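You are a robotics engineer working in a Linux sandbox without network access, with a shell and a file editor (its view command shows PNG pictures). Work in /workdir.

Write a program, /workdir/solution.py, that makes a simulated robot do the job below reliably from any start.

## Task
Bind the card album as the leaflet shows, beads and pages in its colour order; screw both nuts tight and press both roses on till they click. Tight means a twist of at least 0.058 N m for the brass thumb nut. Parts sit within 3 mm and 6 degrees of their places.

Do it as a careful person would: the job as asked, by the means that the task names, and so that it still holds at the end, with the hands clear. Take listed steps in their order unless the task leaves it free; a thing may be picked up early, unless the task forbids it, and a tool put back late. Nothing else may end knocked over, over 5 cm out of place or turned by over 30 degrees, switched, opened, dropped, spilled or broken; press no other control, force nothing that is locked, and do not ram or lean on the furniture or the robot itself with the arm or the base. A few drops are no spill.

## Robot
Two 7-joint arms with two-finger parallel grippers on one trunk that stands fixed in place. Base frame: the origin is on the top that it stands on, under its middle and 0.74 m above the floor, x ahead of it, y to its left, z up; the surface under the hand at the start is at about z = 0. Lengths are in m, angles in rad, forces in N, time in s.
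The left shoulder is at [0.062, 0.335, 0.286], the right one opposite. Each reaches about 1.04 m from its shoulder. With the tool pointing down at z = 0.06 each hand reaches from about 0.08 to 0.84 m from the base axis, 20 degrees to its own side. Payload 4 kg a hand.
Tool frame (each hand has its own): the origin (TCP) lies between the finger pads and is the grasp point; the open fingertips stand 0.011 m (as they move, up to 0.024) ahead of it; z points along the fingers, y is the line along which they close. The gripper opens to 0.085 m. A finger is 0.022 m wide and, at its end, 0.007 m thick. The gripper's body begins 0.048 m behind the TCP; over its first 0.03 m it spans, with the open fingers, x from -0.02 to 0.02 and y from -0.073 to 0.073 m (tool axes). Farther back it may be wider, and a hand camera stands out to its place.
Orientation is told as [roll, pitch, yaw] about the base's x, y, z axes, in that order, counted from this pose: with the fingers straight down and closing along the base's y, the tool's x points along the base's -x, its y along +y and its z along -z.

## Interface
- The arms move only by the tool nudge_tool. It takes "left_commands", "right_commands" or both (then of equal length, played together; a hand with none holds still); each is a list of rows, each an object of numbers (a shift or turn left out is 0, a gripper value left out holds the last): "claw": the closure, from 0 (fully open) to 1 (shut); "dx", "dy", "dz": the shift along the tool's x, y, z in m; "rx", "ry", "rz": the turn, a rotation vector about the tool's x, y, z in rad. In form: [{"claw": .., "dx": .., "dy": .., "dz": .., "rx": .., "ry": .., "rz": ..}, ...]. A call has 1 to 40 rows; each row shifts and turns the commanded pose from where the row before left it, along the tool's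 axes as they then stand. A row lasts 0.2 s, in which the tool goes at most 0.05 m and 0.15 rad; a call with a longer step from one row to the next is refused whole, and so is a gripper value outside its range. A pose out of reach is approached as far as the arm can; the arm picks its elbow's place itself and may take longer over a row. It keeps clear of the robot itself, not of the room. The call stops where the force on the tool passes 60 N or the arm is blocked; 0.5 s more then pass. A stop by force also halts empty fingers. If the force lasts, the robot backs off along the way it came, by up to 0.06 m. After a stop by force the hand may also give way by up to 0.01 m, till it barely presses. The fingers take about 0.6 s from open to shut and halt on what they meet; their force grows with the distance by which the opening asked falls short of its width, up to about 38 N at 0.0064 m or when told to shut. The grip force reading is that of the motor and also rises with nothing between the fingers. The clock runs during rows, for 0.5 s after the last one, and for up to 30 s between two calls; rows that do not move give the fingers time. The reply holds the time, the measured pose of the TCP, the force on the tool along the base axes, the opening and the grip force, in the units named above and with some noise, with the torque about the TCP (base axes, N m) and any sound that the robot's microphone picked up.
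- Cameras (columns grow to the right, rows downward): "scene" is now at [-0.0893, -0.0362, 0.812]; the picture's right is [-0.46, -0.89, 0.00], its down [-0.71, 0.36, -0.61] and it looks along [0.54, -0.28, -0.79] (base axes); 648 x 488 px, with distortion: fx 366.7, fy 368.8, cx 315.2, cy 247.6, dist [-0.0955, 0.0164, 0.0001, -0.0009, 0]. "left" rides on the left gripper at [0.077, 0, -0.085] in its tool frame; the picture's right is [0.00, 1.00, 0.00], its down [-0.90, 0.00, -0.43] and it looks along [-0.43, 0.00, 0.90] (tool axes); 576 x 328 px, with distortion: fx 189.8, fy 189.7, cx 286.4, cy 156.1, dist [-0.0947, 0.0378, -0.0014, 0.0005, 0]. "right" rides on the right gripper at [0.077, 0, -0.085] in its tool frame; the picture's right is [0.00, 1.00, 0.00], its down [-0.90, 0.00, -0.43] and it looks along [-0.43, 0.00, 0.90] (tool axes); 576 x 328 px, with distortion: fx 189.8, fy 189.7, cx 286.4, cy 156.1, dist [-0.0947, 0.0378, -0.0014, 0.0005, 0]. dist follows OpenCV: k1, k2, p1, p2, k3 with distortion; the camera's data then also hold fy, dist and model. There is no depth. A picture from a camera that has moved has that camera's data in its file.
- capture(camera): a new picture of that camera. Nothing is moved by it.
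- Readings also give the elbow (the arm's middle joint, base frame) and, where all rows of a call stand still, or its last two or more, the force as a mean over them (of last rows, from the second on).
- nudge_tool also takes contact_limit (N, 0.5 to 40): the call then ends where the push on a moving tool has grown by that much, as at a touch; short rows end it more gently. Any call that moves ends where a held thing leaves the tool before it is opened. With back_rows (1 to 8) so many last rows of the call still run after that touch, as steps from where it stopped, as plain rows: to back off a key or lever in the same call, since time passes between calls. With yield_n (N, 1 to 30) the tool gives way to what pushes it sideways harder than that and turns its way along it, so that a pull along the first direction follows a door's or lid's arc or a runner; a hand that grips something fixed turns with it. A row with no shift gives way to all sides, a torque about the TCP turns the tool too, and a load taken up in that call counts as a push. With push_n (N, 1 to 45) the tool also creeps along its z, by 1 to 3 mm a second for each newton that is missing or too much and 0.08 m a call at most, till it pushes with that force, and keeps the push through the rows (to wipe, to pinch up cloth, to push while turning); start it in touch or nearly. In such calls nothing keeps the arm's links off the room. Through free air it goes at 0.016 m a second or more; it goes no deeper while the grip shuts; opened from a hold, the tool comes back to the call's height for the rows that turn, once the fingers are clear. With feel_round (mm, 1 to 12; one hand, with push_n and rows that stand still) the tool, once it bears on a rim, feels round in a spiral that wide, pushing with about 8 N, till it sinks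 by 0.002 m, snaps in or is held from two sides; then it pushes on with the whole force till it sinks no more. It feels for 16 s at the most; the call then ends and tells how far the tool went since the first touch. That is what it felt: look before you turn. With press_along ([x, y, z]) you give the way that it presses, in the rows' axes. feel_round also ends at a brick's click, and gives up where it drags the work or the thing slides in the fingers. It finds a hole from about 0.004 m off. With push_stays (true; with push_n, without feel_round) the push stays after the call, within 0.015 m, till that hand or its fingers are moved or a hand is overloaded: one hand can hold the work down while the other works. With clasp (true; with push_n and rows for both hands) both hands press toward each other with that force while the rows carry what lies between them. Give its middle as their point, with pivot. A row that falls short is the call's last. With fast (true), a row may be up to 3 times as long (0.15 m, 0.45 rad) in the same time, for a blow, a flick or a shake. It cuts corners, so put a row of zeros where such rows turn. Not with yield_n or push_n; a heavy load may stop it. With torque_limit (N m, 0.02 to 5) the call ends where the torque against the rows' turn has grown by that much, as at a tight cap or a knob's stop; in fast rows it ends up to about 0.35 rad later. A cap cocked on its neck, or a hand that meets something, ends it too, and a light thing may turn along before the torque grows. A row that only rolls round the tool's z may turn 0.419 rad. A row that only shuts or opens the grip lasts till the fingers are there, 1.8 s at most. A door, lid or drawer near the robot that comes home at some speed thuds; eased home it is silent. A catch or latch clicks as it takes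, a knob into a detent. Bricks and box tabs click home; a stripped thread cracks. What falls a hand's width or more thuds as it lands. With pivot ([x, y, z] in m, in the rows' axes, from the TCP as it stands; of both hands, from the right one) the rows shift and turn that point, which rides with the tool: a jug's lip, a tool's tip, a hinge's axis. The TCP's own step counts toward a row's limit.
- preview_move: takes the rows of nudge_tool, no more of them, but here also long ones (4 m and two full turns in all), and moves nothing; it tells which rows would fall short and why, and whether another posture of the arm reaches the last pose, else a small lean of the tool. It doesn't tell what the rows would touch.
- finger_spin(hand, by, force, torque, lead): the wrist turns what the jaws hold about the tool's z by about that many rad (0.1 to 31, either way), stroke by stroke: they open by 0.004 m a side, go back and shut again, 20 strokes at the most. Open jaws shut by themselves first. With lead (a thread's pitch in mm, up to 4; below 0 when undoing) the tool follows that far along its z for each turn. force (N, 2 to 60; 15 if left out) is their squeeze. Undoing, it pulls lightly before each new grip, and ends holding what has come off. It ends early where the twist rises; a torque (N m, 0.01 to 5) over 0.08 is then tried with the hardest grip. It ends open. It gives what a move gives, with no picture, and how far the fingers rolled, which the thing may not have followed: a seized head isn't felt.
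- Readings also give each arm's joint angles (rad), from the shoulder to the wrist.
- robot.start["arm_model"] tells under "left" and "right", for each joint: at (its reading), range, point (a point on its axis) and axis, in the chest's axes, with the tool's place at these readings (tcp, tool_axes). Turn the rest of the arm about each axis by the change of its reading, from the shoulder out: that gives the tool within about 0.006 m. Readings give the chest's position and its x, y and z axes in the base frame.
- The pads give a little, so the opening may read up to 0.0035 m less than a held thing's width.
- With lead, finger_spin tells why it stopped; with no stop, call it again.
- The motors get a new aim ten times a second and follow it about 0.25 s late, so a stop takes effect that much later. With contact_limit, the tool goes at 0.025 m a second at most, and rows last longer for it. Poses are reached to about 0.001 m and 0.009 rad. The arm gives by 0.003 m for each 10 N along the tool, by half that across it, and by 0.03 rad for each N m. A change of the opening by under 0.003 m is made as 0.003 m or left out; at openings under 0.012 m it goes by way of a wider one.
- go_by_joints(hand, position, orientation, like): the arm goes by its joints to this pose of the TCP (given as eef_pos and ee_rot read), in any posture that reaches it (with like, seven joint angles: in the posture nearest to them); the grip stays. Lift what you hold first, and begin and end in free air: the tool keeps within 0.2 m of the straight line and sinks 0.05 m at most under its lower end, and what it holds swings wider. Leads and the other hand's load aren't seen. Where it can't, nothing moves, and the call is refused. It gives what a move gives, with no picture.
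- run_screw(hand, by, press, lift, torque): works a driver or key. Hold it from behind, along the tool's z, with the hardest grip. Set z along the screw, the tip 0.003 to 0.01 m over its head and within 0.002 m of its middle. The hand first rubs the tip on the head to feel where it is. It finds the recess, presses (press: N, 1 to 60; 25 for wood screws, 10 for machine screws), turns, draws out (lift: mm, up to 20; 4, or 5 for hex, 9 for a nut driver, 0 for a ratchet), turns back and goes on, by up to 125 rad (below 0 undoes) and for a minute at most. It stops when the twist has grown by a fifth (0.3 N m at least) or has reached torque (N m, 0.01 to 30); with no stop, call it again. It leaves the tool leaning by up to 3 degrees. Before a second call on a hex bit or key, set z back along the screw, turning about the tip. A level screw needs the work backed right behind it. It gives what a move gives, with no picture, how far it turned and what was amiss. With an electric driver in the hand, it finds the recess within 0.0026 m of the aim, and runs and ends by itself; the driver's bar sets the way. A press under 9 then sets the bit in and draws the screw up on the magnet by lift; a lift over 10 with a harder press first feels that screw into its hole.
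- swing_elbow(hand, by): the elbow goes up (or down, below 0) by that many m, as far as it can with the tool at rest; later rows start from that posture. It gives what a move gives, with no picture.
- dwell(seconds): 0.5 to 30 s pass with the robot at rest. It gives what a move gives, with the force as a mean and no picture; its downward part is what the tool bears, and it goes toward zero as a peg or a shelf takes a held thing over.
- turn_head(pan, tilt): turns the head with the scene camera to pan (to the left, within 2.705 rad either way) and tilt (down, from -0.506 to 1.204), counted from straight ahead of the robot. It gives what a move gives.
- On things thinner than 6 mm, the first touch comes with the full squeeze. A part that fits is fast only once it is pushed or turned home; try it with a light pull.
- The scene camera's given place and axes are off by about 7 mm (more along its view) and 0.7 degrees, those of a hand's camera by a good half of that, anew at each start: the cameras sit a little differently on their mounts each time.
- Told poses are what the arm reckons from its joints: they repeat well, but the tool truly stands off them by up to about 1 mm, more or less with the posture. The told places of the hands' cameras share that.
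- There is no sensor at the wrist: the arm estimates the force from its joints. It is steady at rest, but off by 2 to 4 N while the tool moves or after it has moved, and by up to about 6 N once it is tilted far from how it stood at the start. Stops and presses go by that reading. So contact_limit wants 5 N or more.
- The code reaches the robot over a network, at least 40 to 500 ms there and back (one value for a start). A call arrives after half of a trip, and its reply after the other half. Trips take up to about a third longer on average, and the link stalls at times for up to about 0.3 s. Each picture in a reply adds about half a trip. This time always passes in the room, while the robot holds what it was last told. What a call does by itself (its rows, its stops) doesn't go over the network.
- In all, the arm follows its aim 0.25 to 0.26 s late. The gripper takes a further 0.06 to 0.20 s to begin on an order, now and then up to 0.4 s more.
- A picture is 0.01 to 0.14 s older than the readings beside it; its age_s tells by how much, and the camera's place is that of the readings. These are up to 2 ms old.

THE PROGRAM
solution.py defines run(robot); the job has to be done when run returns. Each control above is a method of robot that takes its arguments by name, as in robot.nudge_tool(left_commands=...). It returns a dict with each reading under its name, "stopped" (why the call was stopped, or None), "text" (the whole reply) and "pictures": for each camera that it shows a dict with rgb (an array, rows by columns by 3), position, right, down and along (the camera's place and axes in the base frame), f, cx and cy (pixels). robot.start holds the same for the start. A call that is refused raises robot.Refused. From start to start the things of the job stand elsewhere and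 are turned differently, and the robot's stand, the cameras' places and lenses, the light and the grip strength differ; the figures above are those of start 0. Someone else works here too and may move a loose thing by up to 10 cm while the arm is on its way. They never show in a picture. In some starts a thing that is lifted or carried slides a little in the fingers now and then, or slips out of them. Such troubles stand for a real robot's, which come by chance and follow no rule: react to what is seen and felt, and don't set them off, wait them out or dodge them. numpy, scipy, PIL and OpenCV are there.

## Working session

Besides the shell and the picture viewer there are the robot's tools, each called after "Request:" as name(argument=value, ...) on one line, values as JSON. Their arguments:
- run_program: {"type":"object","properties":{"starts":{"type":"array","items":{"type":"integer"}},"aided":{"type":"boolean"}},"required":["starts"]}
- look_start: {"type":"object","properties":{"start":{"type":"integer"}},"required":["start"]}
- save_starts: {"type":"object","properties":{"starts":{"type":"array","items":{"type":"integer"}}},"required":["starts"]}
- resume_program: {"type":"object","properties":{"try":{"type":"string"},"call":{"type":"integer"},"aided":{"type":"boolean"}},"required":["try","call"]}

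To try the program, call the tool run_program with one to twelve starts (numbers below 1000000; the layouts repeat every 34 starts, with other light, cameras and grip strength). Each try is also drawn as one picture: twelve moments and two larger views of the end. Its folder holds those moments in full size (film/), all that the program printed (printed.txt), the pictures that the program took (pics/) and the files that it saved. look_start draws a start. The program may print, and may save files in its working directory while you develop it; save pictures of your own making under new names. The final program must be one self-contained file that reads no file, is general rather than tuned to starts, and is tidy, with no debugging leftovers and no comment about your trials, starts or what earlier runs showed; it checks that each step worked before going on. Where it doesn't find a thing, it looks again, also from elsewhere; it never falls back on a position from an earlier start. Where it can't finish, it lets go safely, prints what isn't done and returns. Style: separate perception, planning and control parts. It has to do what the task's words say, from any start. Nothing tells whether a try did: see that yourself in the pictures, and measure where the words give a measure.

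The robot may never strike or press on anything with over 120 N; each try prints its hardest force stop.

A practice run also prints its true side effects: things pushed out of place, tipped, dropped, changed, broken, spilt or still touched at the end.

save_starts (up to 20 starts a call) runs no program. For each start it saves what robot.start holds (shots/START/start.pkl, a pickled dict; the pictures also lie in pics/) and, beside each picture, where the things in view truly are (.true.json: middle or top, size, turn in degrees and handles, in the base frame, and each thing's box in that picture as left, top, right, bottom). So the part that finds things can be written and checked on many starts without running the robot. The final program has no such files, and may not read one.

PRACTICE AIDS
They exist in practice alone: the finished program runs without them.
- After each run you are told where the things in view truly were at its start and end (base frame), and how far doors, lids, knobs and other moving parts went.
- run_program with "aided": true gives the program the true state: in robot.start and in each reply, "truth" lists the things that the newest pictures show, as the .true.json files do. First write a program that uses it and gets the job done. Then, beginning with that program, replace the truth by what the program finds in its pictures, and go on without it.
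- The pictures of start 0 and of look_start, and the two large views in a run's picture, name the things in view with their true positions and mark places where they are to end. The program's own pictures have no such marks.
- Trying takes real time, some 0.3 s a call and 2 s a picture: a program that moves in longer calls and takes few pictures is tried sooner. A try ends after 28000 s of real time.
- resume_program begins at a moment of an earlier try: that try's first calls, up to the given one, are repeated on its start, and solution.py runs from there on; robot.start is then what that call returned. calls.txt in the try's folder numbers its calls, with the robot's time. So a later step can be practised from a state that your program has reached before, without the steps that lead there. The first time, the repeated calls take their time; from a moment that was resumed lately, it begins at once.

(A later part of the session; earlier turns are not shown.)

```bash
cd /workdir && cat src/a_base.py src/b_shapes.py src/f_scene.py
```

```text
"""Binds the card album with the right arm, in the order that its leaflet shows."""

import contextlib
import copy
import functools
import itertools
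from dataclasses import dataclass, field

import cv2
import numpy as np
from scipy.ndimage import binary_fill_holes
from scipy.spatial.transform import Rotation

# ======================================================================================
# Geometry
# ======================================================================================

X, Y, Z = np.eye(3)
TOOL_DOWN = np.diag([-1.0, 1.0, -1.0])


def unit(v):
    return v / np.linalg.norm(v, axis=-1, keepdims=True)


def wrap(angle):
    return (angle + np.pi) % (2 * np.pi) - np.pi


def turn(rotation_vector):
    return cv2.Rodrigues(np.asarray(rotation_vector, float))[0]


def rotation_vector(matrix):
    return Rotation.from_matrix(matrix).as_rotvec()


def turn_onto(a, b):
    """The least rotation that takes the unit vector a to b."""
    axis = np.cross(a, b)
    return turn(axis * np.arctan2(np.linalg.norm(axis), a @ b) / (np.linalg.norm(axis) + 1e-12))


@dataclass(frozen=True)
class Pose:
    """A place p and axes R (as columns)."""

    p: np.ndarray
    R: np.ndarray = field(default_factory=lambda: np.eye(3))

    @staticmethod
    def level(x, y, z, yaw=0.0):
        return Pose(np.array([x, y, z], float), turn(Z * yaw))

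    def __call__(self, points):
        return np.asarray(points) @ self.R.T + self.p

    def __matmul__(self, other):
        return Pose(self(other.p), self.R @ other.R)

    def inverse(self):
        return Pose(-self.R.T @ self.p, self.R.T)

    def shifted(self, shift):
        return Pose(self.p + shift, self.R)

    def at_height(self, z):
        return self.shifted(Z * (z - self.p[2]))

    def adjusted(self, step):
        """Shifted by step[:3] and turned about its own place by step[3:]."""
        return Pose(self.p + step[:3], turn(step[3:]) @ self.R)

    @property
    def yaw(self):
        return np.arctan2(self.R[1, 0], self.R[0, 0])

    @property
    def tilt(self):
        """The angle between its z and the vertical, whichever end is up."""
        return np.arccos(min(1.0, abs(self.R[2, 2])))


def tool_axes(yaw, lean=0.0):
    """Fingers down, turned by yaw; a positive lean brings the camera's side up."""
    return turn(Z * yaw) @ TOOL_DOWN @ turn(Y * lean)


def along_ray(eye, point, height):
    """Where the ray from the eye through a point is at this height."""
    return eye + (point - eye) * (height - eye[2]) / (point[2] - eye[2])


def ring(radius, centre=(0, 0, 0), count=24):
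    angles = np.arange(count) * 2 * np.pi / count
    return np.c_[radius * np.cos(angles), radius * np.sin(angles), np.zeros(count)] + centre


def prism(centre, radius, height, count=12):
    return np.vstack([ring(radius, centre, count), ring(radius, centre + height * Z, count)])


def corners_of(x0, x1, y0, y1, z=0.0):
    return np.array([[x0, y0, z], [x1, y0, z], [x1, y1, z], [x0, y1, z]])


def lattice(*axes):
    return np.stack(np.meshgrid(*axes, indexing="ij"), -1).reshape(-1, len(axes))


def outside_rectangle(local, half):
    """The signed distance of points from a rectangle about the origin."""
    excess = np.abs(local[..., :2]) - half
    return np.linalg.norm(np.maximum(excess, 0), axis=-1) + np.minimum(excess.max(-1), 0)


# ======================================================================================
# The things of the job and the gripper (metres; a thing's origin is its underside's middle)
# ======================================================================================

MAT_TOP = 0.006
BOARD_HALF = np.array([0.0625, 0.06])  # the spine lies at -x
POSTS = np.array([[-0.05, -0.036, 0.0], [-0.05, 0.036, 0.0]])
POST_TOP, POST_RADIUS, POST_TIP_RADIUS, THREAD_LENGTH = 0.077, 0.0025, 0.0016, 0.008
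HOLE_RADIUS = 0.0035
BUTTON = np.array([0.0364, 0.012, 0.0])
BUTTON_RADIUS, BUTTON_HEIGHT = 0.011, 0.010
STUDS = np.array([[-0.0044, -0.0354, 0.0], [0.0365, -0.0354, 0.0]])
STUD_RADIUS, STUD_HEIGHT = 0.0023, 0.0067


def circle_edges(radius, centre, count=24):
    """The points of a level circle, and their tangents."""
    return ring(radius, centre, count), np.cross(Z, ring(1.0, count=count))


def rectangle_edges(x0, x1, y0, y1, z, spacing=0.006):
    corners = corners_of(x0, x1, y0, y1, z)
    sides = [np.linspace(start, end, int(np.linalg.norm(end - start) / spacing) + 2)[1:-1]
             for start, end in zip(corners, np.roll(corners, -1, 0))]
    return joined([(side, np.tile(unit(side[-1] - side[0]), (len(side), 1))) for side in sides])


def facing(edges, eye):
    """How squarely the wall under each edge point faces the eye, as a cosine."""
    points, tangents = edges
    return (unit(eye - points) * np.cross(tangents, Z)).sum(1)


def only(edges, chosen):
    return edges[0][chosen], edges[1][chosen]


def flank_edges(radius, centre, heights, eye):
    """The two straight silhouette lines of an upright cylinder."""
    toward = (eye - centre)[:2]
    distance = np.linalg.norm(toward)
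    if distance < 1.5 * radius:
        return np.zeros((0, 3)), np.zeros((0, 3))
    angles = np.arctan2(toward[1], toward[0]) + np.array([-1, 1]) * np.arccos(radius / distance)
    angle, height = lattice(angles, heights).T
    points = np.c_[radius * np.cos(angle), radius * np.sin(angle), height] + centre
    return points, np.tile(Z, (len(points), 1))


def joined(edges):
    return tuple(np.vstack(part) for part in zip(*edges))


@dataclass(frozen=True)
class Board:
    """A page or cover, with a light inlay and a button to hold it by."""

    height: float
    inlay: tuple
    punched: bool = True

    def edges(self, eye):
        (x, y), top = BOARD_HALF, self.height
        rim = rectangle_edges(-x, x, -y, y, top)
        button = circle_edges(BUTTON_RADIUS, BUTTON + top * Z)
        button[0][facing(button, eye) < 0, 2] += BUTTON_HEIGHT
        holes = [circle_edges(HOLE_RADIUS, centre + top * Z, 12) for centre in POSTS if self.punched]
        return joined([only(rim, facing(rim, eye) < 0.2), rectangle_edges(*self.inlay, top), button, *holes])


@dataclass(frozen=True)
class Round:
    """A bead, nut or rose; its flank runs from its foot to its shoulder."""

    radius: float
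    shoulder: float
    height: float
    bore: float = 0.0  # the radius of a hole right through it
    socket: float = 0.0  # the radius of a hole in its underside alone
    foot: float = 0.0

    def edges(self, eye):
        edges = [flank_edges(self.radius, np.zeros(3), np.linspace(self.foot, self.shoulder, 6)[1:-1], eye)]
        for level, face_seen in ((self.shoulder, eye[2] > self.shoulder), (self.foot, eye[2] < self.foot)):
            rim = circle_edges(self.radius, level * Z, 32)
            edges.append(only(rim, face_seen | (facing(rim, eye) > 0.15)))
            if face_seen and self.bore:
                edges.append(circle_edges(self.bore, level * Z, 16))
        return joined(edges)

    def hull(self):
        """Points whose convex hull it is; it tapers beyond its flank."""
        ends = [ring(0.55 * self.radius, level * Z) for level in (0.0, self.height)]
        return np.vstack([prism(self.foot * Z, self.radius, self.shoulder - self.foot), *ends])


@dataclass(frozen=True)
class Posts:
    """The back cover's posts with their tapered tips; so much of them is bare."""

    bare: float

    def edges(self, eye):
        edges = []
        for place in POSTS:
            shoulder = circle_edges(POST_RADIUS, place + (POST_TOP - 0.002) * Z, 12)
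            edges += [circle_edges(POST_TIP_RADIUS, place + POST_TOP * Z, 16),
                      only(shoulder, np.abs(facing(shoulder, eye)) < 0.25),
                      flank_edges(POST_RADIUS, place, POST_TOP - np.linspace(0.003, self.bare, 8), eye)]
        return joined(edges)


@dataclass(frozen=True)
class Stud:
    """The ball head of the stud that stands at this place."""

    foot: np.ndarray

    def edges(self, eye):
        centre = self.foot + (STUD_HEIGHT - STUD_RADIUS) * Z
        outline = Pose(centre, turn_onto(Z, unit(eye - centre)))
        points, tangents = circle_edges(STUD_RADIUS, np.zeros(3))
        return outline(points), tangents @ outline.R.T


PAGE = Board(0.0025, (-0.0271, 0.0554, -0.0533, 0.0533))
BACK_COVER = Board(0.0045, (-0.0292, 0.0576, -0.0545, 0.0545), punched=False)
FRONT_COVER = Board(0.0035, (-0.0292, 0.0576, 0.0288, 0.0554))
BEAD = Round(0.0085, 0.010, 0.010, bore=0.003)
NUT = Round(0.0125, 0.012, 0.013, socket=0.0025, foot=0.0038)
ROSE = Round(0.0135, 0.0085, 0.016, socket=0.0022)
KNOB = Round(BUTTON_RADIUS, BUTTON_HEIGHT, BUTTON_HEIGHT)
SHAPES = {"back cover": BACK_COVER, "front cover": FRONT_COVER, "nut": NUT, "rose": ROSE,
          "pink bead": BEAD, "white bead": BEAD,
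          "green page": PAGE, "blue page": PAGE, "yellow page": PAGE, "purple page": PAGE}


def fingertip(opening):
    """How far the fingertips stand ahead of the TCP."""
    return np.sqrt(0.057**2 - (opening / 2 - 0.006) ** 2) - 0.033


def finger_boxes(opening):
    """The fingers, their links and the palm as boxes in the tool frame: a low and a high corner each."""
    tip, side = fingertip(opening), opening / 2
    finger = [[[-0.011, side, tip - 0.038], [0.011, side + 0.007, tip]],
              [[-0.008, side, tip - 0.05], [0.008, side + 0.013, tip - 0.009]],
              [[-0.016, side, tip - 0.07], [0.016, side + 0.033, tip - 0.043]],
              [[-0.02, 0.007, -0.1], [0.02, side / 4 + 0.062, tip - 0.068]]]
    mirrored = np.sort(np.array(finger) * [1, -1, 1], axis=1)
    return np.concatenate([finger, mirrored, [[[-0.03, -0.04, -0.1], [0.03, 0.04, -0.056]]]])


CAMERA_IN_TOOL = np.array([0.077, 0.0, -0.085])
WRIST_BOXES = np.array([[[-0.04, -0.045, -0.16], [0.04, 0.045, -0.075]],
                        [[-0.048, -0.048, -0.36], [0.048, 0.048, -0.16]],
                        [[0.03, -0.065, -0.13], [0.1, 0.065, -0.075]]])


# ======================================================================================
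# Perception: what is known of the scene
# ======================================================================================


@dataclass
class Album:
    """The back cover, and what has been put on it with poses in its frame."""

    pose: Pose
    fitted: list = field(default_factory=list)

    def things(self):
        return [Thing("back cover", self.pose)] + [Thing(thing.kind, self.pose @ thing.pose) for thing in self.fitted]

    def top(self):
        """The uppermost board, in the album's frame."""
        boards = [thing for thing in self.fitted if isinstance(thing.shape, Board)]
        return boards[-1] if boards else Thing("back cover", Pose(np.zeros(3)))

    def level(self):
        return self.top().pose.p[2] + self.top().shape.height

    def posts(self):
        return Posts(min(0.03, POST_TOP - self.level() - 0.003))

    def caps(self):
        """The bodies of its nuts and roses, which hide the posts and studs."""
        return [body for thing in self.things() if thing.kind in ("nut", "rose") for body in thing.bodies(0.002)]

    def seat(self, kind, index):
        """Where the first or second thing of a kind goes next, in the album's frame."""
        if isinstance(SHAPES[kind], Board):
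            return Pose(Z * (self.level() + BEAD.height))
        return Pose((STUDS if kind == "rose" else POSTS)[index] + Z * self.level())

    def locate(self, view):
        """Finds the album anew by its uppermost board and its posts; returns whether it did."""
        top, view = self.top(), view.without(self.caps())
        expected = self.pose @ top.pose
        pose = fit_pose([view], top.shape, expected, slack(0.003, 0.001, 0.02, 0.03))
        if support([view], top.shape, pose) < 0.6:
            pose = next((board.pose for board in find_boards(view, expected.p[2]) if board.kind == top.kind), None)
            if pose is None:
                return False
        if np.linalg.norm((pose(POSTS) - expected(POSTS))[:, :2], axis=1).max() > 0.0015:
            self.pose = Pose.level(*pose.p[:2], MAT_TOP, pose.yaw)
        self.refine(view, self.posts())
        return True

    def is_seated(self, view, thing, rise=0.003):
        """Whether the picture shows a fitted thing at its place, or at most so much higher."""
        place = self.pose @ thing.pose
        tilt = 0.02 * isinstance(thing.shape, Board)
        pose = fit_pose([view], thing.shape, place, slack(0.001, 0.002, tilt, tilt))
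        error = place.inverse() @ pose
        note("seated", thing.kind, error.p * 1e3, rotation_vector(error.R) * 1e3, support([view], thing.shape, pose))
        return (support([view], thing.shape, pose) > 0.45 and np.linalg.norm(error.p[:2]) < 0.003
                and error.p[2] < rise and np.linalg.norm(rotation_vector(error.R)) < 0.1)

    def refine(self, view, pins):
        """Corrects the pose by the posts or a stud; returns whether they could be made out."""
        pose = fit_pose([view], pins, self.pose, slack(0.001, 0.0001, 0, 0.01), (3, 2, 1.5))
        seen = support([view], pins, pose) > 0.35
        if seen:
            self.pose = pose.at_height(MAT_TOP)
        return seen

    def is_in_place(self, view):
        """Whether the picture shows the uppermost board where it is thought to be."""
        top = self.top()
        pose = fit_pose([view], top.shape, self.pose @ top.pose, slack(0.0005, 0.0005, 0.005, 0.005), (1.5,))
        return support([view], top.shape, pose) > 0.55


@dataclass
class Scene:
    table: Table
    leaflet: Pose
    album: Album
    loose: list

    def covered(self):
        """Convex bodies behind which no small part can be made out."""
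        boards = [thing for thing in self.loose if isinstance(thing.shape, Board)]
        bodies = [body for thing in boards + self.album.things() for body in thing.bodies(0.003)]
        (x, y), width = BOARD_HALF + 0.003, SHEET_HALF_WIDTH + 0.005
        return bodies + [self.album.pose(lattice([-x, x], [-y, y], [0, self.album.level()])),
                         self.leaflet(np.vstack([lattice([-width, width], [-0.003, 0.3], [0.0]),
                                                 on_sheet([-width, width], [0.2])])),
                         lattice([0, 1.2], [-1, self.table.right_edge + 0.002], [0.0]),
                         lattice([-0.2, 0.115], [-1, 1], [0.0])]

    def notice(self, view):
        """Brings the loose things that this picture shows up to date."""
        self.notice_boards(view)
        covered = self.covered()
        found = find_parts(view, self.table, covered)
        for thing in found:
            if thing.kind == "white bead" and self.album.top().kind == "front cover":
                thing.kind = "rose"  # no beads are left by then
        for thing in [thing for thing in self.loose if isinstance(thing.shape, Round)]:
            twin = nearest(found, thing.middle, 0.012)
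            if twin and {twin.kind, thing.kind} == {"pink bead", "white bead"}:
                twin.kind = thing.kind = "pink bead"
            if twin and twin.score < 0.9 * thing.score:
                found.remove(twin)
            elif twin or in_plain_sight(view, thing.middle, 0.02, covered):
                self.loose.remove(thing)
        self.loose += found

    def notice_boards(self, view, search=False):
        for board in [thing for thing in self.loose if isinstance(thing.shape, Board)]:
            if view.outline(board.shape, board.pose)[3] > 0.55 and steepness(view, board.middle) < 0.9:
                pose = fit_pose([view], board.shape, board.pose, slack(0.002, 0.0005, 0.005, 0.02), (3, 2))
                if support([view], board.shape, pose) < 0.55:
                    self.loose.remove(board)
                    search = True
        bound = [thing.kind for thing in self.album.things()]
        for board in find_boards(view, least=0.4) if search else []:
            if np.linalg.norm((board.pose.p - self.album.pose.p)[:2]) > 0.06 and board.kind not in bound:
                fit = fit_board(view, board)
                if board.score > 0.62 or fit.score > 0.75:
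                    self.loose = [thing for thing in self.loose if thing.kind != fit.kind] + [fit]


def nearest(things, place, within=np.inf):
    distances = [np.linalg.norm((thing.middle - place)[:2]) for thing in things]
    return things[int(np.argmin(distances))] if things and min(distances) < within else None


def steepness(view, point):
    """The angle from the vertical at which the camera sees a point."""
    return np.arccos(unit(view.camera.p - point)[2])


def in_plain_sight(view, point, radius, covered):
    ground = GroundMap(view, point[2], 0.004, steepest=0.85)
    around = np.linalg.norm(ground.points - point, axis=2)
    bare = ~ground.behind(covered)
    return around.min() < 0.004 and ground.seen[around < radius].all() and bare[around < 0.004].all()


def fit_held(view, held):
    """A thing in the fingers, with its pose in the tool frame; it may have slid or turned between the pads."""
    shape, guess = held.shape, view.tool @ held.pose
    if isinstance(shape, Round):
        poses = [fit_pose([view], shape, guess, slack(0.0006, 0.0007, 0, 0), (3, 2, 1.5))]
    else:
        poses = [fit_pose([view], shape, guess, slack(0.002, 0.002, 0.05, 0.03), (5, 3, 2, 1.5))]
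    if support([view], shape, poses[0]) < (0.7 if isinstance(shape, Board) else 0.3):
        pivot = view.tool @ Pose(held.handle[1](Z * held.handle[0].shoulder / 2))
        shifts = lattice(np.linspace(-0.006, 0.006, 9), [0.0], np.linspace(-0.003, 0.006, 7)) @ view.tool.R.T
        swings = [best_shift(view, shape, pivot @ Pose(np.zeros(3), turn(Y * angle)) @ pivot.inverse() @ guess, shifts)
                  for angle in np.linspace(-0.6, 0.6, 41)]
        poses.append(fit_pose([view], shape, max(swings, key=lambda swing: swing[0])[1],
                              slack(0.001, 0.001, 0.03, 0.03), (3, 2, 1.5)))
    return max((Thing(held.kind, view.tool.inverse() @ pose, support([view], shape, pose)) for pose in poses),
               key=lambda fit: fit.score)
```

```bash
cd /workdir && grep -n -E "lost|=====|nut" runs/025_start547/notes.txt | head -60; echo; cat runs/025_start547/printed.txt | head; echo ----; tail -45 runs/025_start551/notes.txt; grep -n -E "lost|=====" runs/025_start551/notes.txt; cat runs/025_start551/printed.txt | head; ls -la runs/*/dev.pkl | tail -50
```

```text
5:c22 p8 t57 ===== pink bead 0
15:c40 p12 t84 ===== pink bead 1
28:c63 p18 t117 ===== green page 0
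47:c101 p29 t187 ===== white bead 0
58:c121 p33 t216 ===== white bead 1
68:c140 p37 t243 ===== blue page 0
86:c173 p46 t289 ===== pink bead 0
96:c191 p50 t315 ===== pink bead 1
106:c210 p54 t341 ===== yellow page 0
120:c232 p61 t369 ===== white bead 0
130:c250 p65 t394 ===== white bead 1
140:c269 p69 t423 ===== purple page 0
158:c303 p78 t469 ===== pink bead 0
174:c332 p84 t507 ===== pink bead 1
184:c350 p88 t532 ===== front cover 0
198:c371 p95 t562 ===== nut 0
199:c373 p96 t564 examined nut [ 0.7054 -0.0905  0.006 ] 0.000 0.719
206:c382 p98 t574 nut touch -2.720
212:c397 p100 t666 seated nut [-0.0514 -0.5905 -0.1246] [ 0. -0. -0.] 0.884
216:c408 p101 t726 seated nut [ 0.18 -0.33 -1.4 ] [ 0. -0.  0.] 0.870
219:c416 p102 t748 seated nut [ 0.07 -0.21 -1.18] [ 0.  0. -0.] 0.874
222:c424 p103 t768 seated nut [ 0.08 -0.18 -1.34] [ 0. -0. -0.] 0.876
225:c432 p104 t789 seated nut [-0.05 -0.31 -2.17] [ 0.  0. -0.] 0.860
229:c439 p105 t813 seated nut [-0.33 -1.08 -0.6 ] [ 0.  0. -0.] 0.779
230:c439 p105 t813 ===== nut 1
231:c441 p106 t820 examined nut [ 0.8585  0.0748 -0.    ] 0.000 0.781
232:c443 p107 t822 examined nut [ 0.861  0.076 -0.   ] 0.000 0.765
236:c463 p117 t868 examined nut [ 0.8602  0.0754 -0.    ] 0.000 0.680
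239:c468 p118 t880 examined nut [ 0.8619  0.0748 -0.    ] 0.000 0.746
243:c488 p128 t924 examined nut [ 0.8586  0.0746 -0.    ] 0.000 0.772
244:c490 p129 t926 examined nut [ 0.8609  0.0759 -0.    ] 0.000 0.689
250:c512 p139 t970 examined nut [ 0.8584  0.0749 -0.    ] 0.000 0.742
251:c514 p140 t972 examined nut [ 0.8611  0.0749 -0.    ] 0.000 0.692
255:c534 p150 t1015 examined nut [ 0.8611  0.0763 -0.    ] 0.000 0.705
258:c539 p151 t1028 examined nut [ 0.8621  0.0744 -0.    ] 0.000 0.679
264:c561 p161 t1072 examined nut [ 0.8601  0.0762 -0.    ] 0.000 0.692
265:c563 p162 t1074 examined nut [ 0.8614  0.0744 -0.    ] 0.000 0.761

Not finished, as no nut could be taken. Not done: nut, rose, rose.
----
c319 p89 t602 examined nut [ 0.5086 -0.022   0.0059] 0.000 0.818
c319 p89 t602 straighten [ 0.02  1.26 -1.56  1.37  1.27  1.62  1.75] 1.401
c321 p89 t607 straightened [-0.55  0.59 -1.22  1.55  0.56  1.4   2.06] 0.683
c323 p90 t610 examined nut [ 0.7258 -0.0589  0.0059] 0.000 0.867
c325 p91 t613 examined pink bead [ 0.6392 -0.3666  0.006 ] 0.000 0.919
c327 p92 t615 examined rose [ 0.7342 -0.3239  0.006 ] 0.000 0.947
c329 p93 t618 examined rose [ 0.4155 -0.3623  0.006 ] 0.000 0.916
c331 p94 t621 examined pink bead [ 0.3576 -0.3565  0.006 ] 0.000 0.887
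c333 p95 t626 examined white bead [ 0.8244 -0.39   -0.    ] 0.000 0.921
c333 p95 t626 search
c349 p103 t661 examined white bead [ 0.824 -0.391 -0.   ] 0.000 0.924
c349 p103 t661 straighten [ 0.12  1.14  0.09  0.56  0.24  1.31 -1.19] -0.051
c352 p103 t669 straightened [-0.54  0.56 -1.17  1.55  0.52  1.38 -1.22] 0.634
c354 p104 t675 examined nut [ 0.5093 -0.0241  0.006 ] 0.000 0.820
c354 p104 t675 straighten [ 0.02  1.26 -1.56  1.36  1.27  1.62  1.75] 1.403
c356 p104 t680 straightened [-0.55  0.59 -1.22  1.55  0.56  1.4   2.06] 0.684
c358 p105 t683 examined nut [ 0.7258 -0.0595  0.006 ] 0.000 0.856
c360 p106 t687 examined pink bead [ 0.6393 -0.3667  0.006 ] 0.000 0.908
c362 p107 t689 examined rose [ 0.7343 -0.3237  0.006 ] 0.000 0.948
c364 p108 t693 examined rose [ 0.4156 -0.3624  0.006 ] 0.000 0.915
c366 p109 t695 examined pink bead [ 0.3578 -0.3564  0.006 ] 0.000 0.895
c368 p110 t701 examined white bead [ 0.8243 -0.39   -0.    ] 0.000 0.910
c368 p110 t701 search
c384 p118 t734 examined white bead [ 0.8243 -0.3898 -0.    ] 0.000 0.903
c386 p119 t740 examined nut [ 0.5086 -0.0232  0.006 ] 0.000 0.798
c388 p120 t743 examined nut [ 0.7255 -0.0589  0.0059] 0.000 0.865
c390 p121 t746 examined pink bead [ 0.6396 -0.3666  0.006 ] 0.000 0.910
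c392 p122 t749 examined rose [ 0.7344 -0.3241  0.006 ] 0.000 0.939
c394 p123 t752 examined rose [ 0.4155 -0.3623  0.006 ] 0.000 0.917
c396 p124 t755 examined pink bead [ 0.3577 -0.3564  0.006 ] 0.000 0.887
c398 p125 t763 examined white bead [ 0.8242 -0.3907 -0.    ] 0.000 0.909
c398 p125 t763 search
c398 p125 t763 straighten [ 0.05  0.94  0.08  0.99  0.15  0.91 -0.62] -0.044
c401 p125 t772 straightened [-0.54  0.56 -1.18  1.55  0.52  1.38 -0.68] 0.642
c417 p133 t805 examined white bead [ 0.8244 -0.3906 -0.    ] 0.000 0.923
c419 p134 t814 examined nut [ 0.5091 -0.0242  0.006 ] 0.000 0.821
c421 p135 t816 examined nut [ 0.726  -0.0588  0.006 ] 0.000 0.857
c421 p135 t816 straighten [ 0.08  1.32 -1.48  0.83  1.46  1.57  2.24] 1.407
c423 p135 t822 straightened [-0.55  0.59 -1.23  1.55  0.56  1.4   2.05] 0.685
c425 p136 t824 examined pink bead [ 0.6396 -0.3667  0.006 ] 0.000 0.911
c427 p137 t827 examined rose [ 0.7343 -0.3239  0.006 ] 0.000 0.945
c429 p138 t830 examined rose [ 0.4158 -0.362   0.006 ] 0.000 0.930
c431 p139 t832 examined pink bead [ 0.3576 -0.3562  0.006 ] 0.000 0.878
c433 p140 t838 examined white bead [ 0.8242 -0.39   -0.    ] 0.000 0.917
c434 p140 t841 end; cpu 81.266
5:c22 p8 t50 ===== pink bead 0
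15:c40 p12 t80 ===== pink bead 1
25:c58 p16 t111 ===== green page 0
43:c93 p25 t179 ===== white bead 0
53:c113 p29 t209 ===== white bead 1
63:c132 p33 t241 ===== blue page 0
82:c165 p42 t297 ===== pink bead 0
92:c185 p46 t328 ===== pink bead 1
102:c203 p50 t357 ===== yellow page 0
116:c225 p57 t389 ===== white bead 0
133:c257 p63 t456 ===== white bead 1
Not finished, as no white bead could be taken. Not done: white bead, purple page, pink bead, pink bead, front cover, nut, nut, rose, rose.
-rw-r--r-- 1 agent agent 37968669 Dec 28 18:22 runs/019_start361/dev.pkl
-rw-r--r-- 1 agent agent 30452925 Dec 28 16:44 runs/019_start362/dev.pkl
-rw-r--r-- 1 agent agent 37545006 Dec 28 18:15 runs/019_start366/dev.pkl
-rw-r--r-- 1 agent agent 31607773 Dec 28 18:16 runs/019_start368/dev.pkl
-rw-r--r-- 1 agent agent 39438660 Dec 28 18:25 runs/019_start369/dev.pkl
-rw-r--r-- 1 agent agent 24965679 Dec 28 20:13 runs/020_start411/dev.pkl
-rw-r--r-- 1 agent agent 35137171 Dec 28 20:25 runs/020_start412/dev.pkl
-rw-r--r-- 1 agent agent 25303781 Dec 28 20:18 runs/020_start420/dev.pkl
-rw-r--r-- 1 agent agent 28169079 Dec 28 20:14 runs/020_start422/dev.pkl
-rw-r--r-- 1 agent agent 32753859 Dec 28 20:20 runs/020_start423/dev.pkl
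-rw-r--r-- 1 agent agent 34282984 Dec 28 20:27 runs/020_start428/dev.pkl
-rw-r--r-- 1 agent agent 27314150 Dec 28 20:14 runs/020_start433/dev.pkl
-rw-r--r-- 1 agent agent 29715483 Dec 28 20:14 runs/020_start440/dev.pkl
-rw-r--r-- 1 agent agent 33886000 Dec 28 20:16 runs/020_start441/dev.pkl
-rw-r--r-- 1 agent agent  8814252 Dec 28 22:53 runs/021_start411/dev.pkl
-rw-r--r-- 1 agent agent 12136512 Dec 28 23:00 runs/021_start412/dev.pkl
-rw-r--r-- 1 agent agent  5335359 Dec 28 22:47 runs/021_start420/dev.pkl
-rw-r--r-- 1 agent agent  6336080 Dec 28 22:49 runs/021_start422/dev.pkl
-rw-r--r-- 1 agent agent  9736458 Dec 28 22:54 runs/021_start423/dev.pkl
-rw-r--r-- 1 agent agent  6035190 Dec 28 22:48 runs/021_start428/dev.pkl
-rw-r--r-- 1 agent agent  6913374 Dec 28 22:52 runs/021_start430/dev.pkl
-rw-r--r-- 1 agent agent  5715177 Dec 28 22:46 runs/021_start433/dev.pkl
-rw-r--r-- 1 agent agent  6553394 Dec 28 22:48 runs/021_start438/dev.pkl
-rw-r--r-- 1 agent agent  6637754 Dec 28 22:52 runs/021_start439/dev.pkl
-rw-r--r-- 1 agent agent  9665585 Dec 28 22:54 runs/021_start440/dev.pkl
-rw-r--r-- 1 agent agent  6716735 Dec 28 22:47 runs/021_start441/dev.pkl
-rw-r--r-- 1 agent agent 39056322 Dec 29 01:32 runs/022_start477/dev.pkl
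-rw-r--r-- 1 agent agent 27534359 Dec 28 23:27 runs/022_start480/dev.pkl
-rw-r--r-- 1 agent agent 40370449 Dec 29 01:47 runs/022_start482/dev.pkl
-rw-r--r-- 1 agent agent 18062686 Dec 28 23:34 runs/022_start483/dev.pkl
-rw-r--r-- 1 agent agent 33715553 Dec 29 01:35 runs/022_start484/dev.pkl
-rw-r--r-- 1 agent agent 35038592 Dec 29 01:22 runs/022_start485/dev.pkl
-rw-r--r-- 1 agent agent 36581648 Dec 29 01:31 runs/022_start486/dev.pkl
-rw-r--r-- 1 agent agent 31737394 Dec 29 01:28 runs/022_start492/dev.pkl
-rw-r--r-- 1 agent agent 39722648 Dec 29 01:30 runs/022_start493/dev.pkl
-rw-r--r-- 1 agent agent 37953631 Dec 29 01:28 runs/022_start499/dev.pkl
-rw-r--r-- 1 agent agent 25387242 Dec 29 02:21 runs/023_start477/dev.pkl
-rw-r--r-- 1 agent agent  9608106 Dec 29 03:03 runs/024_start438/dev.pkl
-rw-r--r-- 1 agent agent 17914651 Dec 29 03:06 runs/024_start482/dev.pkl
-rw-r--r-- 1 agent agent 10151644 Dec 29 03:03 runs/024_start500/dev.pkl
-rw-r--r-- 1 agent agent 38489246 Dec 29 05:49 runs/025_start548/dev.pkl
-rw-r--r-- 1 agent agent 34726893 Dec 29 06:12 runs/025_start556/dev.pkl
-rw-r--r-- 1 agent agent 35993843 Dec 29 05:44 runs/025_start558/dev.pkl
-rw-r--r-- 1 agent agent 37823091 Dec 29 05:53 runs/025_start559/dev.pkl
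-rw-r--r-- 1 agent agent 38801279 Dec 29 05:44 runs/025_start564/dev.pkl
-rw-r--r-- 1 agent agent 37504558 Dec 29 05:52 runs/025_start568/dev.pkl
-rw-r--r-- 1 agent agent 36286535 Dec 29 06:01 runs/025_start569/dev.pkl
-rw-r--r-- 1 agent agent 36509973 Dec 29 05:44 runs/025_start574/dev.pkl
-rw-r--r-- 1 agent agent 37547608 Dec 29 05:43 runs/025_start576/dev.pkl
-rw-r--r-- 1 agent agent 36918547 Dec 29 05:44 runs/025_start577/dev.pkl
```

```bash
cd /workdir && cat dev.py footer.py build.py; cat exp13.py; cat exp14.py; sed -n 1,8p runs/025_start547/notes.txt; sed -n 1,8p runs/025_start551/notes.txt; sed -n 112,150p runs/025_start551/notes.txt; ls runs/025_start547 runs/025_start551; ls shots | head -50
```

```text
import glob,pickle,time,json,sys,os
for _f in sorted(glob.glob('/workdir/src/[a-z]_*.py')): exec(compile(open(_f).read(),_f,'exec'))
def note(*w): pass
np.set_printoptions(precision=4,suppress=True,linewidth=190)
def oldview(l,m=np.zeros(6)):
    p,r=l; return View(p,Pose(np.array(r['right_eef_pos']),Rotation.from_euler('xyz',r['right_ee_rot']).as_matrix()@TOOL_DOWN),r['right_gripper_width'],m,np.ones(3,'f'))
def oldlog(run):
    L=pickle.load(open(f'/workdir/runs/{run}/log.pkl','rb')); return L
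def save(p,rgb): cv2.imwrite(p,np.ascontiguousarray(np.clip(rgb,0,255).astype('u1')[...,::-1]))
def tile(ims,n):
    h=max(i.shape[0] for i in ims); w=max(i.shape[1] for i in ims)
    ims=[np.pad(i,((0,h-i.shape[0]),(0,w-i.shape[1]),(0,0))) for i in ims]
    ims+= [np.zeros_like(ims[0])]*(-len(ims)%n)
    return np.vstack([np.hstack(ims[i:i+n]) for i in range(0,len(ims),n)])
def overlay(v,items,k=2,crop=None):
    im=cv2.resize(np.clip(v.rgb,0,255).astype('u1'),None,fx=k,fy=k,interpolation=cv2.INTER_CUBIC)
    for sh,po in items:
        for u in v.outline(sh,po)[1]: cv2.circle(im,tuple(np.round((u+.5)*k-.5).astype(int).tolist()),max(0,k//4),(0,255,255),-1)
    if crop is not None:
        u,r=crop; u=((u+.5)*k).astype(int)+r*k; im=np.pad(im,((r*k,r*k),(r*k,r*k),(0,0))); u=np.clip(u,r*k,np.array(im.shape[1::-1])-r*k); im=im[u[1]-r*k:u[1]+r*k,u[0]-r*k:u[0]+r*k]
    return im
_s=open('/workdir/footer.py').read(); exec(_s[_s.index('def _enc'):_s.index('_STATES = {}')].replace('_enc','enc').replace('_dec','dec'))
class Run:
    def __init__(s,name):
        s.dir=sorted(glob.glob(f'/workdir/runs/{name}'))[-1]; s.d=pickle.load(open(s.dir+'/dev.pkl','rb')); s.mount=s.d['mount']; s.gains=s.d.get('gains',np.ones(3,'f')); s.log=s.d['log']; s.n=len(s.d['views'])
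    def view(s,i,mount=None):
        w=s.d['views'][i]; R=w['told'][1]
        return View(dict(rgb=cv2.imdecode(w['png'],1),f=w['focal'][0],fy=w['focal'][1],cx=w['middle'][0],cy=w['middle'][1],dist=w['dist'],position=w['told'][0],right=R[:,0],down=R[:,1],along=R[:,2]),Pose(*w['tool']),w['opening'],s.mount if mount is None else mount,s.gains)
    def state(s,c=None):
        k=sorted(s.d['states']); k=k[0] if c is None else [x for x in k if x<=c][-1]
        return {a:dec(b) for a,b in s.d['states'][k].items()}

def dataset():
    D=pickle.load(open('/workdir/data.pkl','rb'))
    for n,d in D.items():
        r=Run(n); r.mount=d['mount']; r.gains=colour_gains([r.view(i) for i in range(7)]); yield n,d,r

class FakeRobot:
    def __init__(s,reading): s.start=reading
def binder(name,c=None):
    r=Run(name); st=r.state(max(r.d['states']) if c is None else c); reading=[l[3] for l in r.log if l[0]<=st['call'] and 'right_eef_pos' in l[3]][-1]
    b=object.__new__(Binder); b.hand=Hand(FakeRobot(reading),'right'); b.hand.mount=st['mount']; b.hand.gains=st['gains']; b.hand.command=st['command']; b.kinematics=st['kin']; b.scene=st['scene']; b.planner=Planner(b.kinematics,b.scene); b.held=st['held']; b.steps=st['steps']; b.run=r; b.random=np.random.default_rng()
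    return b


# ---- development harness
import pickle, time, traceback, base64, zlib
np.set_printoptions(precision=2, suppress=True, linewidth=200)
_LOG = []; _F = []; _N = [0]; _T = [0.0]; _VIEWS = []
def _fmt(w):
    if isinstance(w, (float, np.floating)): return '%.3f' % w
    if isinstance(w, np.ndarray) and np.abs(w).max() < 1 and len(w) == 3 and np.abs(w*1000-np.round(w*1000)).max() >= 0: return np.array2string(w, precision=4)
    return str(w)
def note(*words):
    _F[0].write('c%d p%d t%.0f ' % (_N[0], len(_VIEWS) - 1, _T[0]) + ' '.join(map(_fmt, words)) + '\n'); _F[0].flush()
class _Spy:
    def __init__(s, r): s.r = r; s.start = r.start; s.Refused = r.Refused
    def __getattr__(s, name):
        def f(**k):
            if _T[0] > LIMIT[0] + LIMIT[1]: raise RuntimeError('dev time limit')
            r = getattr(s.r, name)(**k); _N[0] += 1; _T[0] = r.get('t', _T[0])
            _LOG.append((_N[0], name, {a: (len(b) if 'commands' in a else b) for a, b in k.items()}, {a: b for a, b in r.items() if a not in ('pictures', 'arm_model')}))
            if r.get('stopped'): note('  stop:', name, r['stopped'][:70], r['right_eef_pos'], r['right_wrist_force'])
            return r
        return f
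_look = Hand.look
def _spylook(self):
    v = _look(self)
    _VIEWS.append(dict(png=cv2.imencode('.png', np.round(v.rgb/self.gains).astype('u1'))[1], focal=v.focal, middle=v.middle, dist=v.distortion, told=(v.told.p, v.told.R), tool=(v.tool.p, v.tool.R), opening=self.opening, call=_N[0]))
    return v
Hand.look = _spylook
def _enc(o):
    if isinstance(o, (Pose, Thing, Album, Table, Scene, Kinematics)): return ('@', type(o).__name__, {k: _enc(v) for k, v in o.__dict__.items()})
    if isinstance(o, list): return [_enc(x) for x in o]
    return o
def _dec(o):
    if isinstance(o, tuple) and len(o) == 3 and isinstance(o[0], str) and o[0] == '@':
        x = object.__new__(globals()[o[1]]); x.__dict__.update({k: _dec(v) for k, v in o[2].items()}); return x
    if isinstance(o, list): return [_dec(x) for x in o]
    return o
_STATES = {}
def _snap(b):
    _STATES[_N[0]] = dict(scene=_enc(b.scene), kin=_enc(b.kinematics), mount=b.hand.mount, gains=b.hand.gains, steps=list(b.steps or []), held=_enc(b.held), command=_enc(b.hand.command), call=_N[0], pics=len(_VIEWS))
_add = Binder.add
def _spyadd(self, *a):
    LIMIT[0] = _T[0]; _snap(self); note('=====', *a); _dump(self); return _add(self, *a)
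Binder.add = _spyadd
def _dump(b): pickle.dump(dict(log=_LOG, views=_VIEWS, states=_STATES, mount=b.hand.mount, gains=b.hand.gains), open('dev.pkl', 'wb'))
_run = run; _BS = []
_init = Handler.__init__
def _spyinit(self, robot): _BS.append(self); _init(self, robot)
Handler.__init__ = _spyinit
def run(robot):
    _F.append(open('notes.txt', 'w')); t = time.process_time(); robot = _Spy(robot); LIMIT[0] = _T[0] = robot.start['t']
    try:
        if RESUME:
            st = pickle.loads(zlib.decompress(base64.b64decode(RESUME))); b = object.__new__(Binder); _BS.append(b); _N[0] = st['call']
            b.robot = robot; b.random = np.random.default_rng(); b.hand = Hand(robot, 'right'); b.hand.mount = st['mount']; b.hand.gains = st['gains']; b.hand.command = _dec(st['command']); b.kinematics = _dec(st['kin']); b.scene = _dec(st['scene'])
            b.planner = Planner(b.kinematics, b.scene); b.held = _dec(st['held']); b.steps = st['steps']
            (EXPERIMENT or Binder.work)(b)
        elif EXPERIMENT: EXPERIMENT(Binder(robot))
        else: _run(robot)
    except Exception:
        note(traceback.format_exc()); print(traceback.format_exc()[-80:])
    note('end; cpu', time.process_time() - t); _snap(_BS[0]); _dump(_BS[0])
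LIMIT = [0, 170]; RESUME = None; EXPERIMENT = None
import glob,sys,pickle,base64,zlib,re
a=sys.argv[1:]
s=''.join(open(f).read() for f in sorted(glob.glob('/workdir/src/[a-z]_*.py')))
if 'final' in a:
    import ast
    L=s.split('\n'); drop=set()
    for n in ast.walk(ast.parse(s)):
        if isinstance(n,ast.Expr) and L[n.lineno-1].strip().startswith('note('): drop|=set(range(n.lineno-1,n.end_lineno))
    s='\n'.join(l for i,l in enumerate(L) if i not in drop); assert 'note(' not in s
else:
    s+=open('/workdir/footer.py').read()
    for x in a:
        if x.endswith('.py'): s+=open(x).read()
        if ':' in x:
            run,c=x.split(':'); st=pickle.load(open(f'/workdir/runs/{run}/dev.pkl','rb'))['states'][int(c)]
            s+='RESUME = %r\n'%base64.b64encode(zlib.compress(pickle.dumps(st)))
open('/workdir/solution.py','w').write(s); compile(s,'s','exec')
LIMIT[1]=2500
_release=Handler.release; _LAST=[None]
def _spyrelease(self):
    _LAST[0]=self.hand.pose@self.held.pose; _release(self)
Handler.release=_spyrelease
def _flip(t): return t.pose@Pose(Z*t.shape.height,turn(X*np.pi))
def _truth(b,kind,place):
    T=[t for l in _LOG[-3:] for t in l[3].get('truth',[]) if kind in str(t.get('name'))]
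    note('TRUTH',str(T)[:900])
def _shots(b,t,n):
    y0=lean_and_yaw(b.hand.pose.R)[1]
    for k in range(n):
        pose=viewpoint(tool_axes(y0+k*1.1*(1 if b.hand.joints[6]<0 else -1)),t.middle,TRAVEL_HEIGHT,0.1)
        if b.travel(pose,FULL_OPENING): b.hand.look(); note('SHOT',t.kind,t.middle,t.pose.R[:,2])
    _truth(b,t.kind,t.middle)
def _turn(b,kind):
    al=b.scene.album; t=b.choose(kind,[],False); t=b.examine(t,b.first_grasp(t)[0])
    b.bring_near(t); t=b.scene.loose[-1]; t=b.examine(t,b.first_grasp(t)[0]); t.pose=_flip(t); note('LIE')
    for step in range(4):
        b.straighten(); _LAST[0]=None; b.bring_near(t)
        if _LAST[0] is None: note('NOT TURNED'); return
        axis=_LAST[0].R[:,2]; t=b.scene.loose[-1]; note('TURNED',kind,step,axis)
        _shots(b,t,3)
        t=b.examine(t,None)
        if t is None or t.kind!=kind: note('NOT SEEN',t and t.kind)
        if t is None: return
        t.kind=kind
        if step==1: axis=-axis
        if t.pose.R[:,2]@axis<0: t.pose=_flip(t)
        note('NOW',t.pose.R[:,2]); _dump(b)
def _page_on(b,off):
    al=b.scene.album
    parts=[t for t in b.scene.loose if isinstance(t.shape,Round) and b.is_ready(t)]
    b.fetch('blue page',SPINS); held=b.held
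    for r in sorted(parts,key=lambda t:(t.kind!='rose',np.linalg.norm(t.middle[:2]-[.5,-.25]))):
        for yaw in YAWS[::3]:
            board=Pose.level(*r.middle[:2],MAT_TOP+r.shape.height+.001,yaw)@Pose(-np.array(off))
            others=[o for o in b.scene.loose+al.things() if o is not r]
            rel=Relief(b.scene,[x for o in others for x in o.bodies(.003)])
            if rel.clearance(board.at_height(MAT_TOP+.001)(underside(PAGE)))>0 and b.route(board@held.pose.inverse()):
                b.travel(board@held.pose.inverse()); b.release(); note('LAID',r.kind,board.p,yaw); b.search(); _truth(b,'blue',None)
                note('LOOSE',[(t.kind,t.middle,round(np.degrees(t.pose.tilt))) for t in b.scene.loose if t.kind=='blue page']); return
    note('no place'); b.set_down(0.0)
def EXPERIMENT(b):
    b.make_ready(); b.explore(); b.straighten(); _snap(b)
    for job in (lambda:_turn(b,'nut'),lambda:_turn(b,'rose'),lambda:_page_on(b,[-.012,.012,0]),lambda:(b.fetch('blue page',SPINS),b.set_down(0.0))):
        try: job()
        except Exception: note(traceback.format_exc())
        _snap(b); _dump(b)
    for k in range(3):
        try:
            b.fetch('rose',SPINS); p=b.parking(0.0,()); b.travel(Pose(p.p,tool_axes(lean_and_yaw(p.R)[1],0.5)).at_height(.12)); b.hand.set_opening(.05); b.held=None; note('DROPPED'); b.search(); _snap(b)
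            for t in [t for t in b.scene.loose if t.kind=='rose']: note('ROSE',t.middle)
            t=nearest([t for t in b.scene.loose if t.kind=='rose'],p.p); t=b.examine(t,None); _shots(b,t,1)
        except Exception: note(traceback.format_exc())
        _dump(b)
LIMIT[1]=2500
_lc=landing_cost
def _upset(b,steps):
    global landing_cost
    t=b.choose('nut',[],False); t=b.examine(t,b.first_grasp(t)[0])
    if not b.is_ready(t) or t.middle[1]>-.08:
        b.bring_near(t); t=b.scene.loose[-1]; t=b.examine(t,b.first_grasp(t)[0])
    b.scene.loose=[o for o in b.scene.loose if o.kind!='nut' or o is t]
    landing_cost=lambda thing,tilt:_lc(thing,np.pi-tilt)
    try:
        for k in range(steps):
            b.straighten(); b.bring_near(t); t=b.scene.loose[-1]; t=b.examine(t,None); note('UPSET',k,t.kind,t.pose.R[:,2])
            if k==0:
                for j in range(2):
                    t=b.examine(t,None); note('AGAIN',t.kind,t.pose.R[:,2])
    finally: landing_cost=_lc
    place=t.middle; choose=b.choose
    b.choose=lambda kind,tried,mis: (lambda o: o if o is not None and sum(np.linalg.norm(o.middle-p)<.02 for p in tried)<2 else None)(nearest([o for o in b.scene.loose if o.kind=='nut'],place,.12))
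    try: b.fetch('nut',SPINS); note('FETCHED',b.held.pose.R[:,2]); b.set_down(0.0); b.examine(b.scene.loose[-1],None)
    finally: del b.choose
_ex=Handler.examine
def _spyex(self,*a):
    t=_ex(self,*a); note('   axis',t and t.pose.R[:,2]); return t
Handler.examine=_spyex
def _page_on(b,off):
    al=b.scene.album
    b.fetch('yellow page',SPINS); held=b.held
    parts=[t for t in b.scene.loose if isinstance(t.shape,Round) and b.is_ready(t)]
    for r in sorted(parts,key=lambda t:(t.kind!='rose',np.linalg.norm(t.middle[:2]-[.5,-.25]))):
        for yaw in YAWS[::3]:
            board=Pose.level(*r.middle[:2],MAT_TOP+r.shape.height+.001,yaw)@Pose(-np.array(off))
            others=[o for o in b.scene.loose+al.things() if o is not r]
            rel=Relief(b.scene,[x for o in others for x in o.bodies(.003)])
            if rel.clearance(board.at_height(MAT_TOP+.001)(underside(PAGE)))>0 and b.route(board@held.pose.inverse()):
                b.travel(board@held.pose.inverse()); b.release(); note('LAID',r.kind,board.p,yaw); b.search()
                note('LOOSE',[(t.kind,t.middle,round(np.degrees(t.pose.tilt))) for t in b.scene.loose if t.kind=='yellow page']); return
    note('no place'); b.set_down(0.0)
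def EXPERIMENT(b):
    b.make_ready(); b.explore(); b.straighten(); _snap(b)
    for job in (lambda:_upset(b,2),lambda:_page_on(b,[.014,-.004,0]),lambda:(b.fetch('yellow page',SPINS),note('GOT'),b.set_down(0.0))):
        try: job()
        except Exception: note(traceback.format_exc())
        _snap(b); _dump(b)
c18 p7 t43 leaflet 0.427 ['pink bead', 'green page', 'white bead', 'blue page', 'pink bead', 'yellow page', 'white bead', 'purple page', 'pink bead']
c18 p7 t43 straighten [-0.71  1.63 -1.67  1.42  0.6   0.96  1.18] 1.696
c20 p7 t54 straightened [-0.55  0.58 -1.2   1.55  0.54  1.39  0.72] 0.664
c22 p8 t57 album True [0.0981 0.7677 0.    ] -0.086 0.792
c22 p8 t57 ===== pink bead 0
c24 p9 t59 examined pink bead [ 0.7251 -0.1651  0.006 ] 0.000 0.897
c26 p10 t61 hover [ 0.1925  0.2743 -0.0325] 0.891 1.000
c26 p10 t61 flank [0.46 0.12]
c18 p7 t39 leaflet 0.529 ['pink bead', 'green page', 'white bead', 'blue page', 'pink bead', 'yellow page', 'white bead', 'purple page', 'pink bead']
c18 p7 t39 straighten [-0.8   1.64 -1.67  1.64  0.67  0.86  1.07] 1.701
c20 p7 t47 straightened [-0.55  0.57 -1.2   1.55  0.54  1.39  0.71] 0.662
c22 p8 t50 album True [ 0.2036 -0.2605  0.    ] 0.071 0.780
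c22 p8 t50 ===== pink bead 0
c24 p9 t52 examined pink bead [ 0.5694 -0.0582  0.006 ] 0.000 0.912
c26 p10 t55 hover [ 0.4573  0.1236 -0.0028] 0.877 1.000
c26 p10 t55 flank [0.49 0.09]
c220 p56 t382 held [ 0.3053 -0.0356  0.1332] [ 0.26 -1.67 -0.38] 0.856
c220 p56 t382 holes [-14.23 -14.22]
c225 p57 t389 album True [-0.1515 -0.1058  0.    ] 0.033 0.709
c225 p57 t389 seated yellow page [-0.3826  0.2432  0.3023] [ 0.93  0.18 -2.04] 0.890
c225 p57 t389 ===== white bead 0
c227 p58 t394 examined white bead [ 0.4636 -0.3865  0.008 ] 71.421 0.725
c227 p58 t394 bring near white bead 90.000 -10.000
c229 p59 t401 hover [-0.8097  0.1548 -0.0027] 0.489 1.000
c231 p59 t404 gripped 0.016 [-8.61 -0.   21.53] [-8.61 -0.51 21.52]
c234 p59 t411   stop: nudge_tool stopped in row 4 (right hand): the force on the tool changed by as muc [0.4587, -0.3264, 0.031] [-0.8, -0.8, 1.9]
c236 p59 t414 straighten [ 0.85  0.95  0.53  1.62  0.4   1.29 -2.37] -0.411
c239 p59 t424 straightened [-0.55  0.57 -1.2   1.55  0.54  1.39 -1.78] 0.660
c241 p60 t431 examined white bead [ 0.4562 -0.3385  0.006 ] 0.000 0.954
c243 p61 t433 hover [ 0.196   0.0172 -0.0063] 0.915 1.000
c243 p61 t433 flank [-0.   -0.09]
c245 p61 t437 gripped 0.016 [ 0.48 -0.   26.21] [ 0.48 -0.3  26.21]
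c248 p62 t440 held [ 0.157  -0.1256  0.27  ] [-0. -0.  0.] 0.562
c248 p62 t440 posts 0.600 True
c249 p62 t442 lined up [-0.1205 -0.2456 -0.1765] [ 3.    2.   -4.66]
c257 p63 t456 album True [-0.107  -0.5025  0.    ] -0.167 0.730
c257 p63 t456 seated white bead [ 0.1273 -0.3094 -0.2093] [ 0. -0.  0.] 0.732
c257 p63 t456 ===== white bead 1
c257 p63 t456 straighten [-0.18  1.32 -1.62  1.28  1.35  1.69  2.03] 1.496
c259 p63 t460 straightened [-0.55  0.59 -1.22  1.55  0.56  1.4   2.07] 0.682
c261 p64 t468 examined white bead [ 0.8244 -0.3907 -0.    ] 0.000 0.900
c261 p64 t468 straighten [ 0.13  1.12  0.1   0.61  0.24  1.28 -1.19] -0.055
c264 p64 t476 straightened [-0.54  0.56 -1.18  1.55  0.52  1.38 -1.21] 0.637
c266 p65 t480 examined white bead [ 0.8246 -0.3901 -0.    ] 0.000 0.909
c266 p65 t480 search
c282 p73 t514 examined white bead [ 0.8244 -0.3909 -0.    ] 0.000 0.919
c284 p74 t523 examined nut [ 0.5093 -0.0243  0.006 ] 0.000 0.804
c286 p75 t526 examined nut [ 0.726  -0.0588  0.0059] 0.000 0.837
c288 p76 t529 examined pink bead [ 0.6396 -0.367   0.006 ] 0.000 0.921
c288 p76 t529 straighten [-0.56  1.29 -1.55  1.2   1.3   1.65  2.51] 1.425
c290 p76 t534 straightened [-0.55  0.59 -1.22  1.54  0.56  1.41  2.06] 0.684
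c292 p77 t537 examined rose [ 0.7343 -0.3239  0.006 ] 0.000 0.947
c294 p78 t541 examined rose [ 0.4157 -0.3622  0.006 ] 0.000 0.932
c296 p79 t543 examined pink bead [ 0.3576 -0.3563  0.006 ] 0.000 0.880
c298 p80 t550 examined white bead [ 0.8242 -0.3901 -0.    ] 0.000 0.857
runs/025_start547:
calls.txt
film.png
notes.txt
printed.txt
solution.py

runs/025_start551:
calls.txt
film.png
notes.txt
printed.txt
solution.py
0
1
10
11
12
13
14
15
16
17
18
19
2
20
21
22
23
24
25
26
27
28
29
3
30
31
32
33
34
35
36
4
5
6
68
69
7
70
8
9
```

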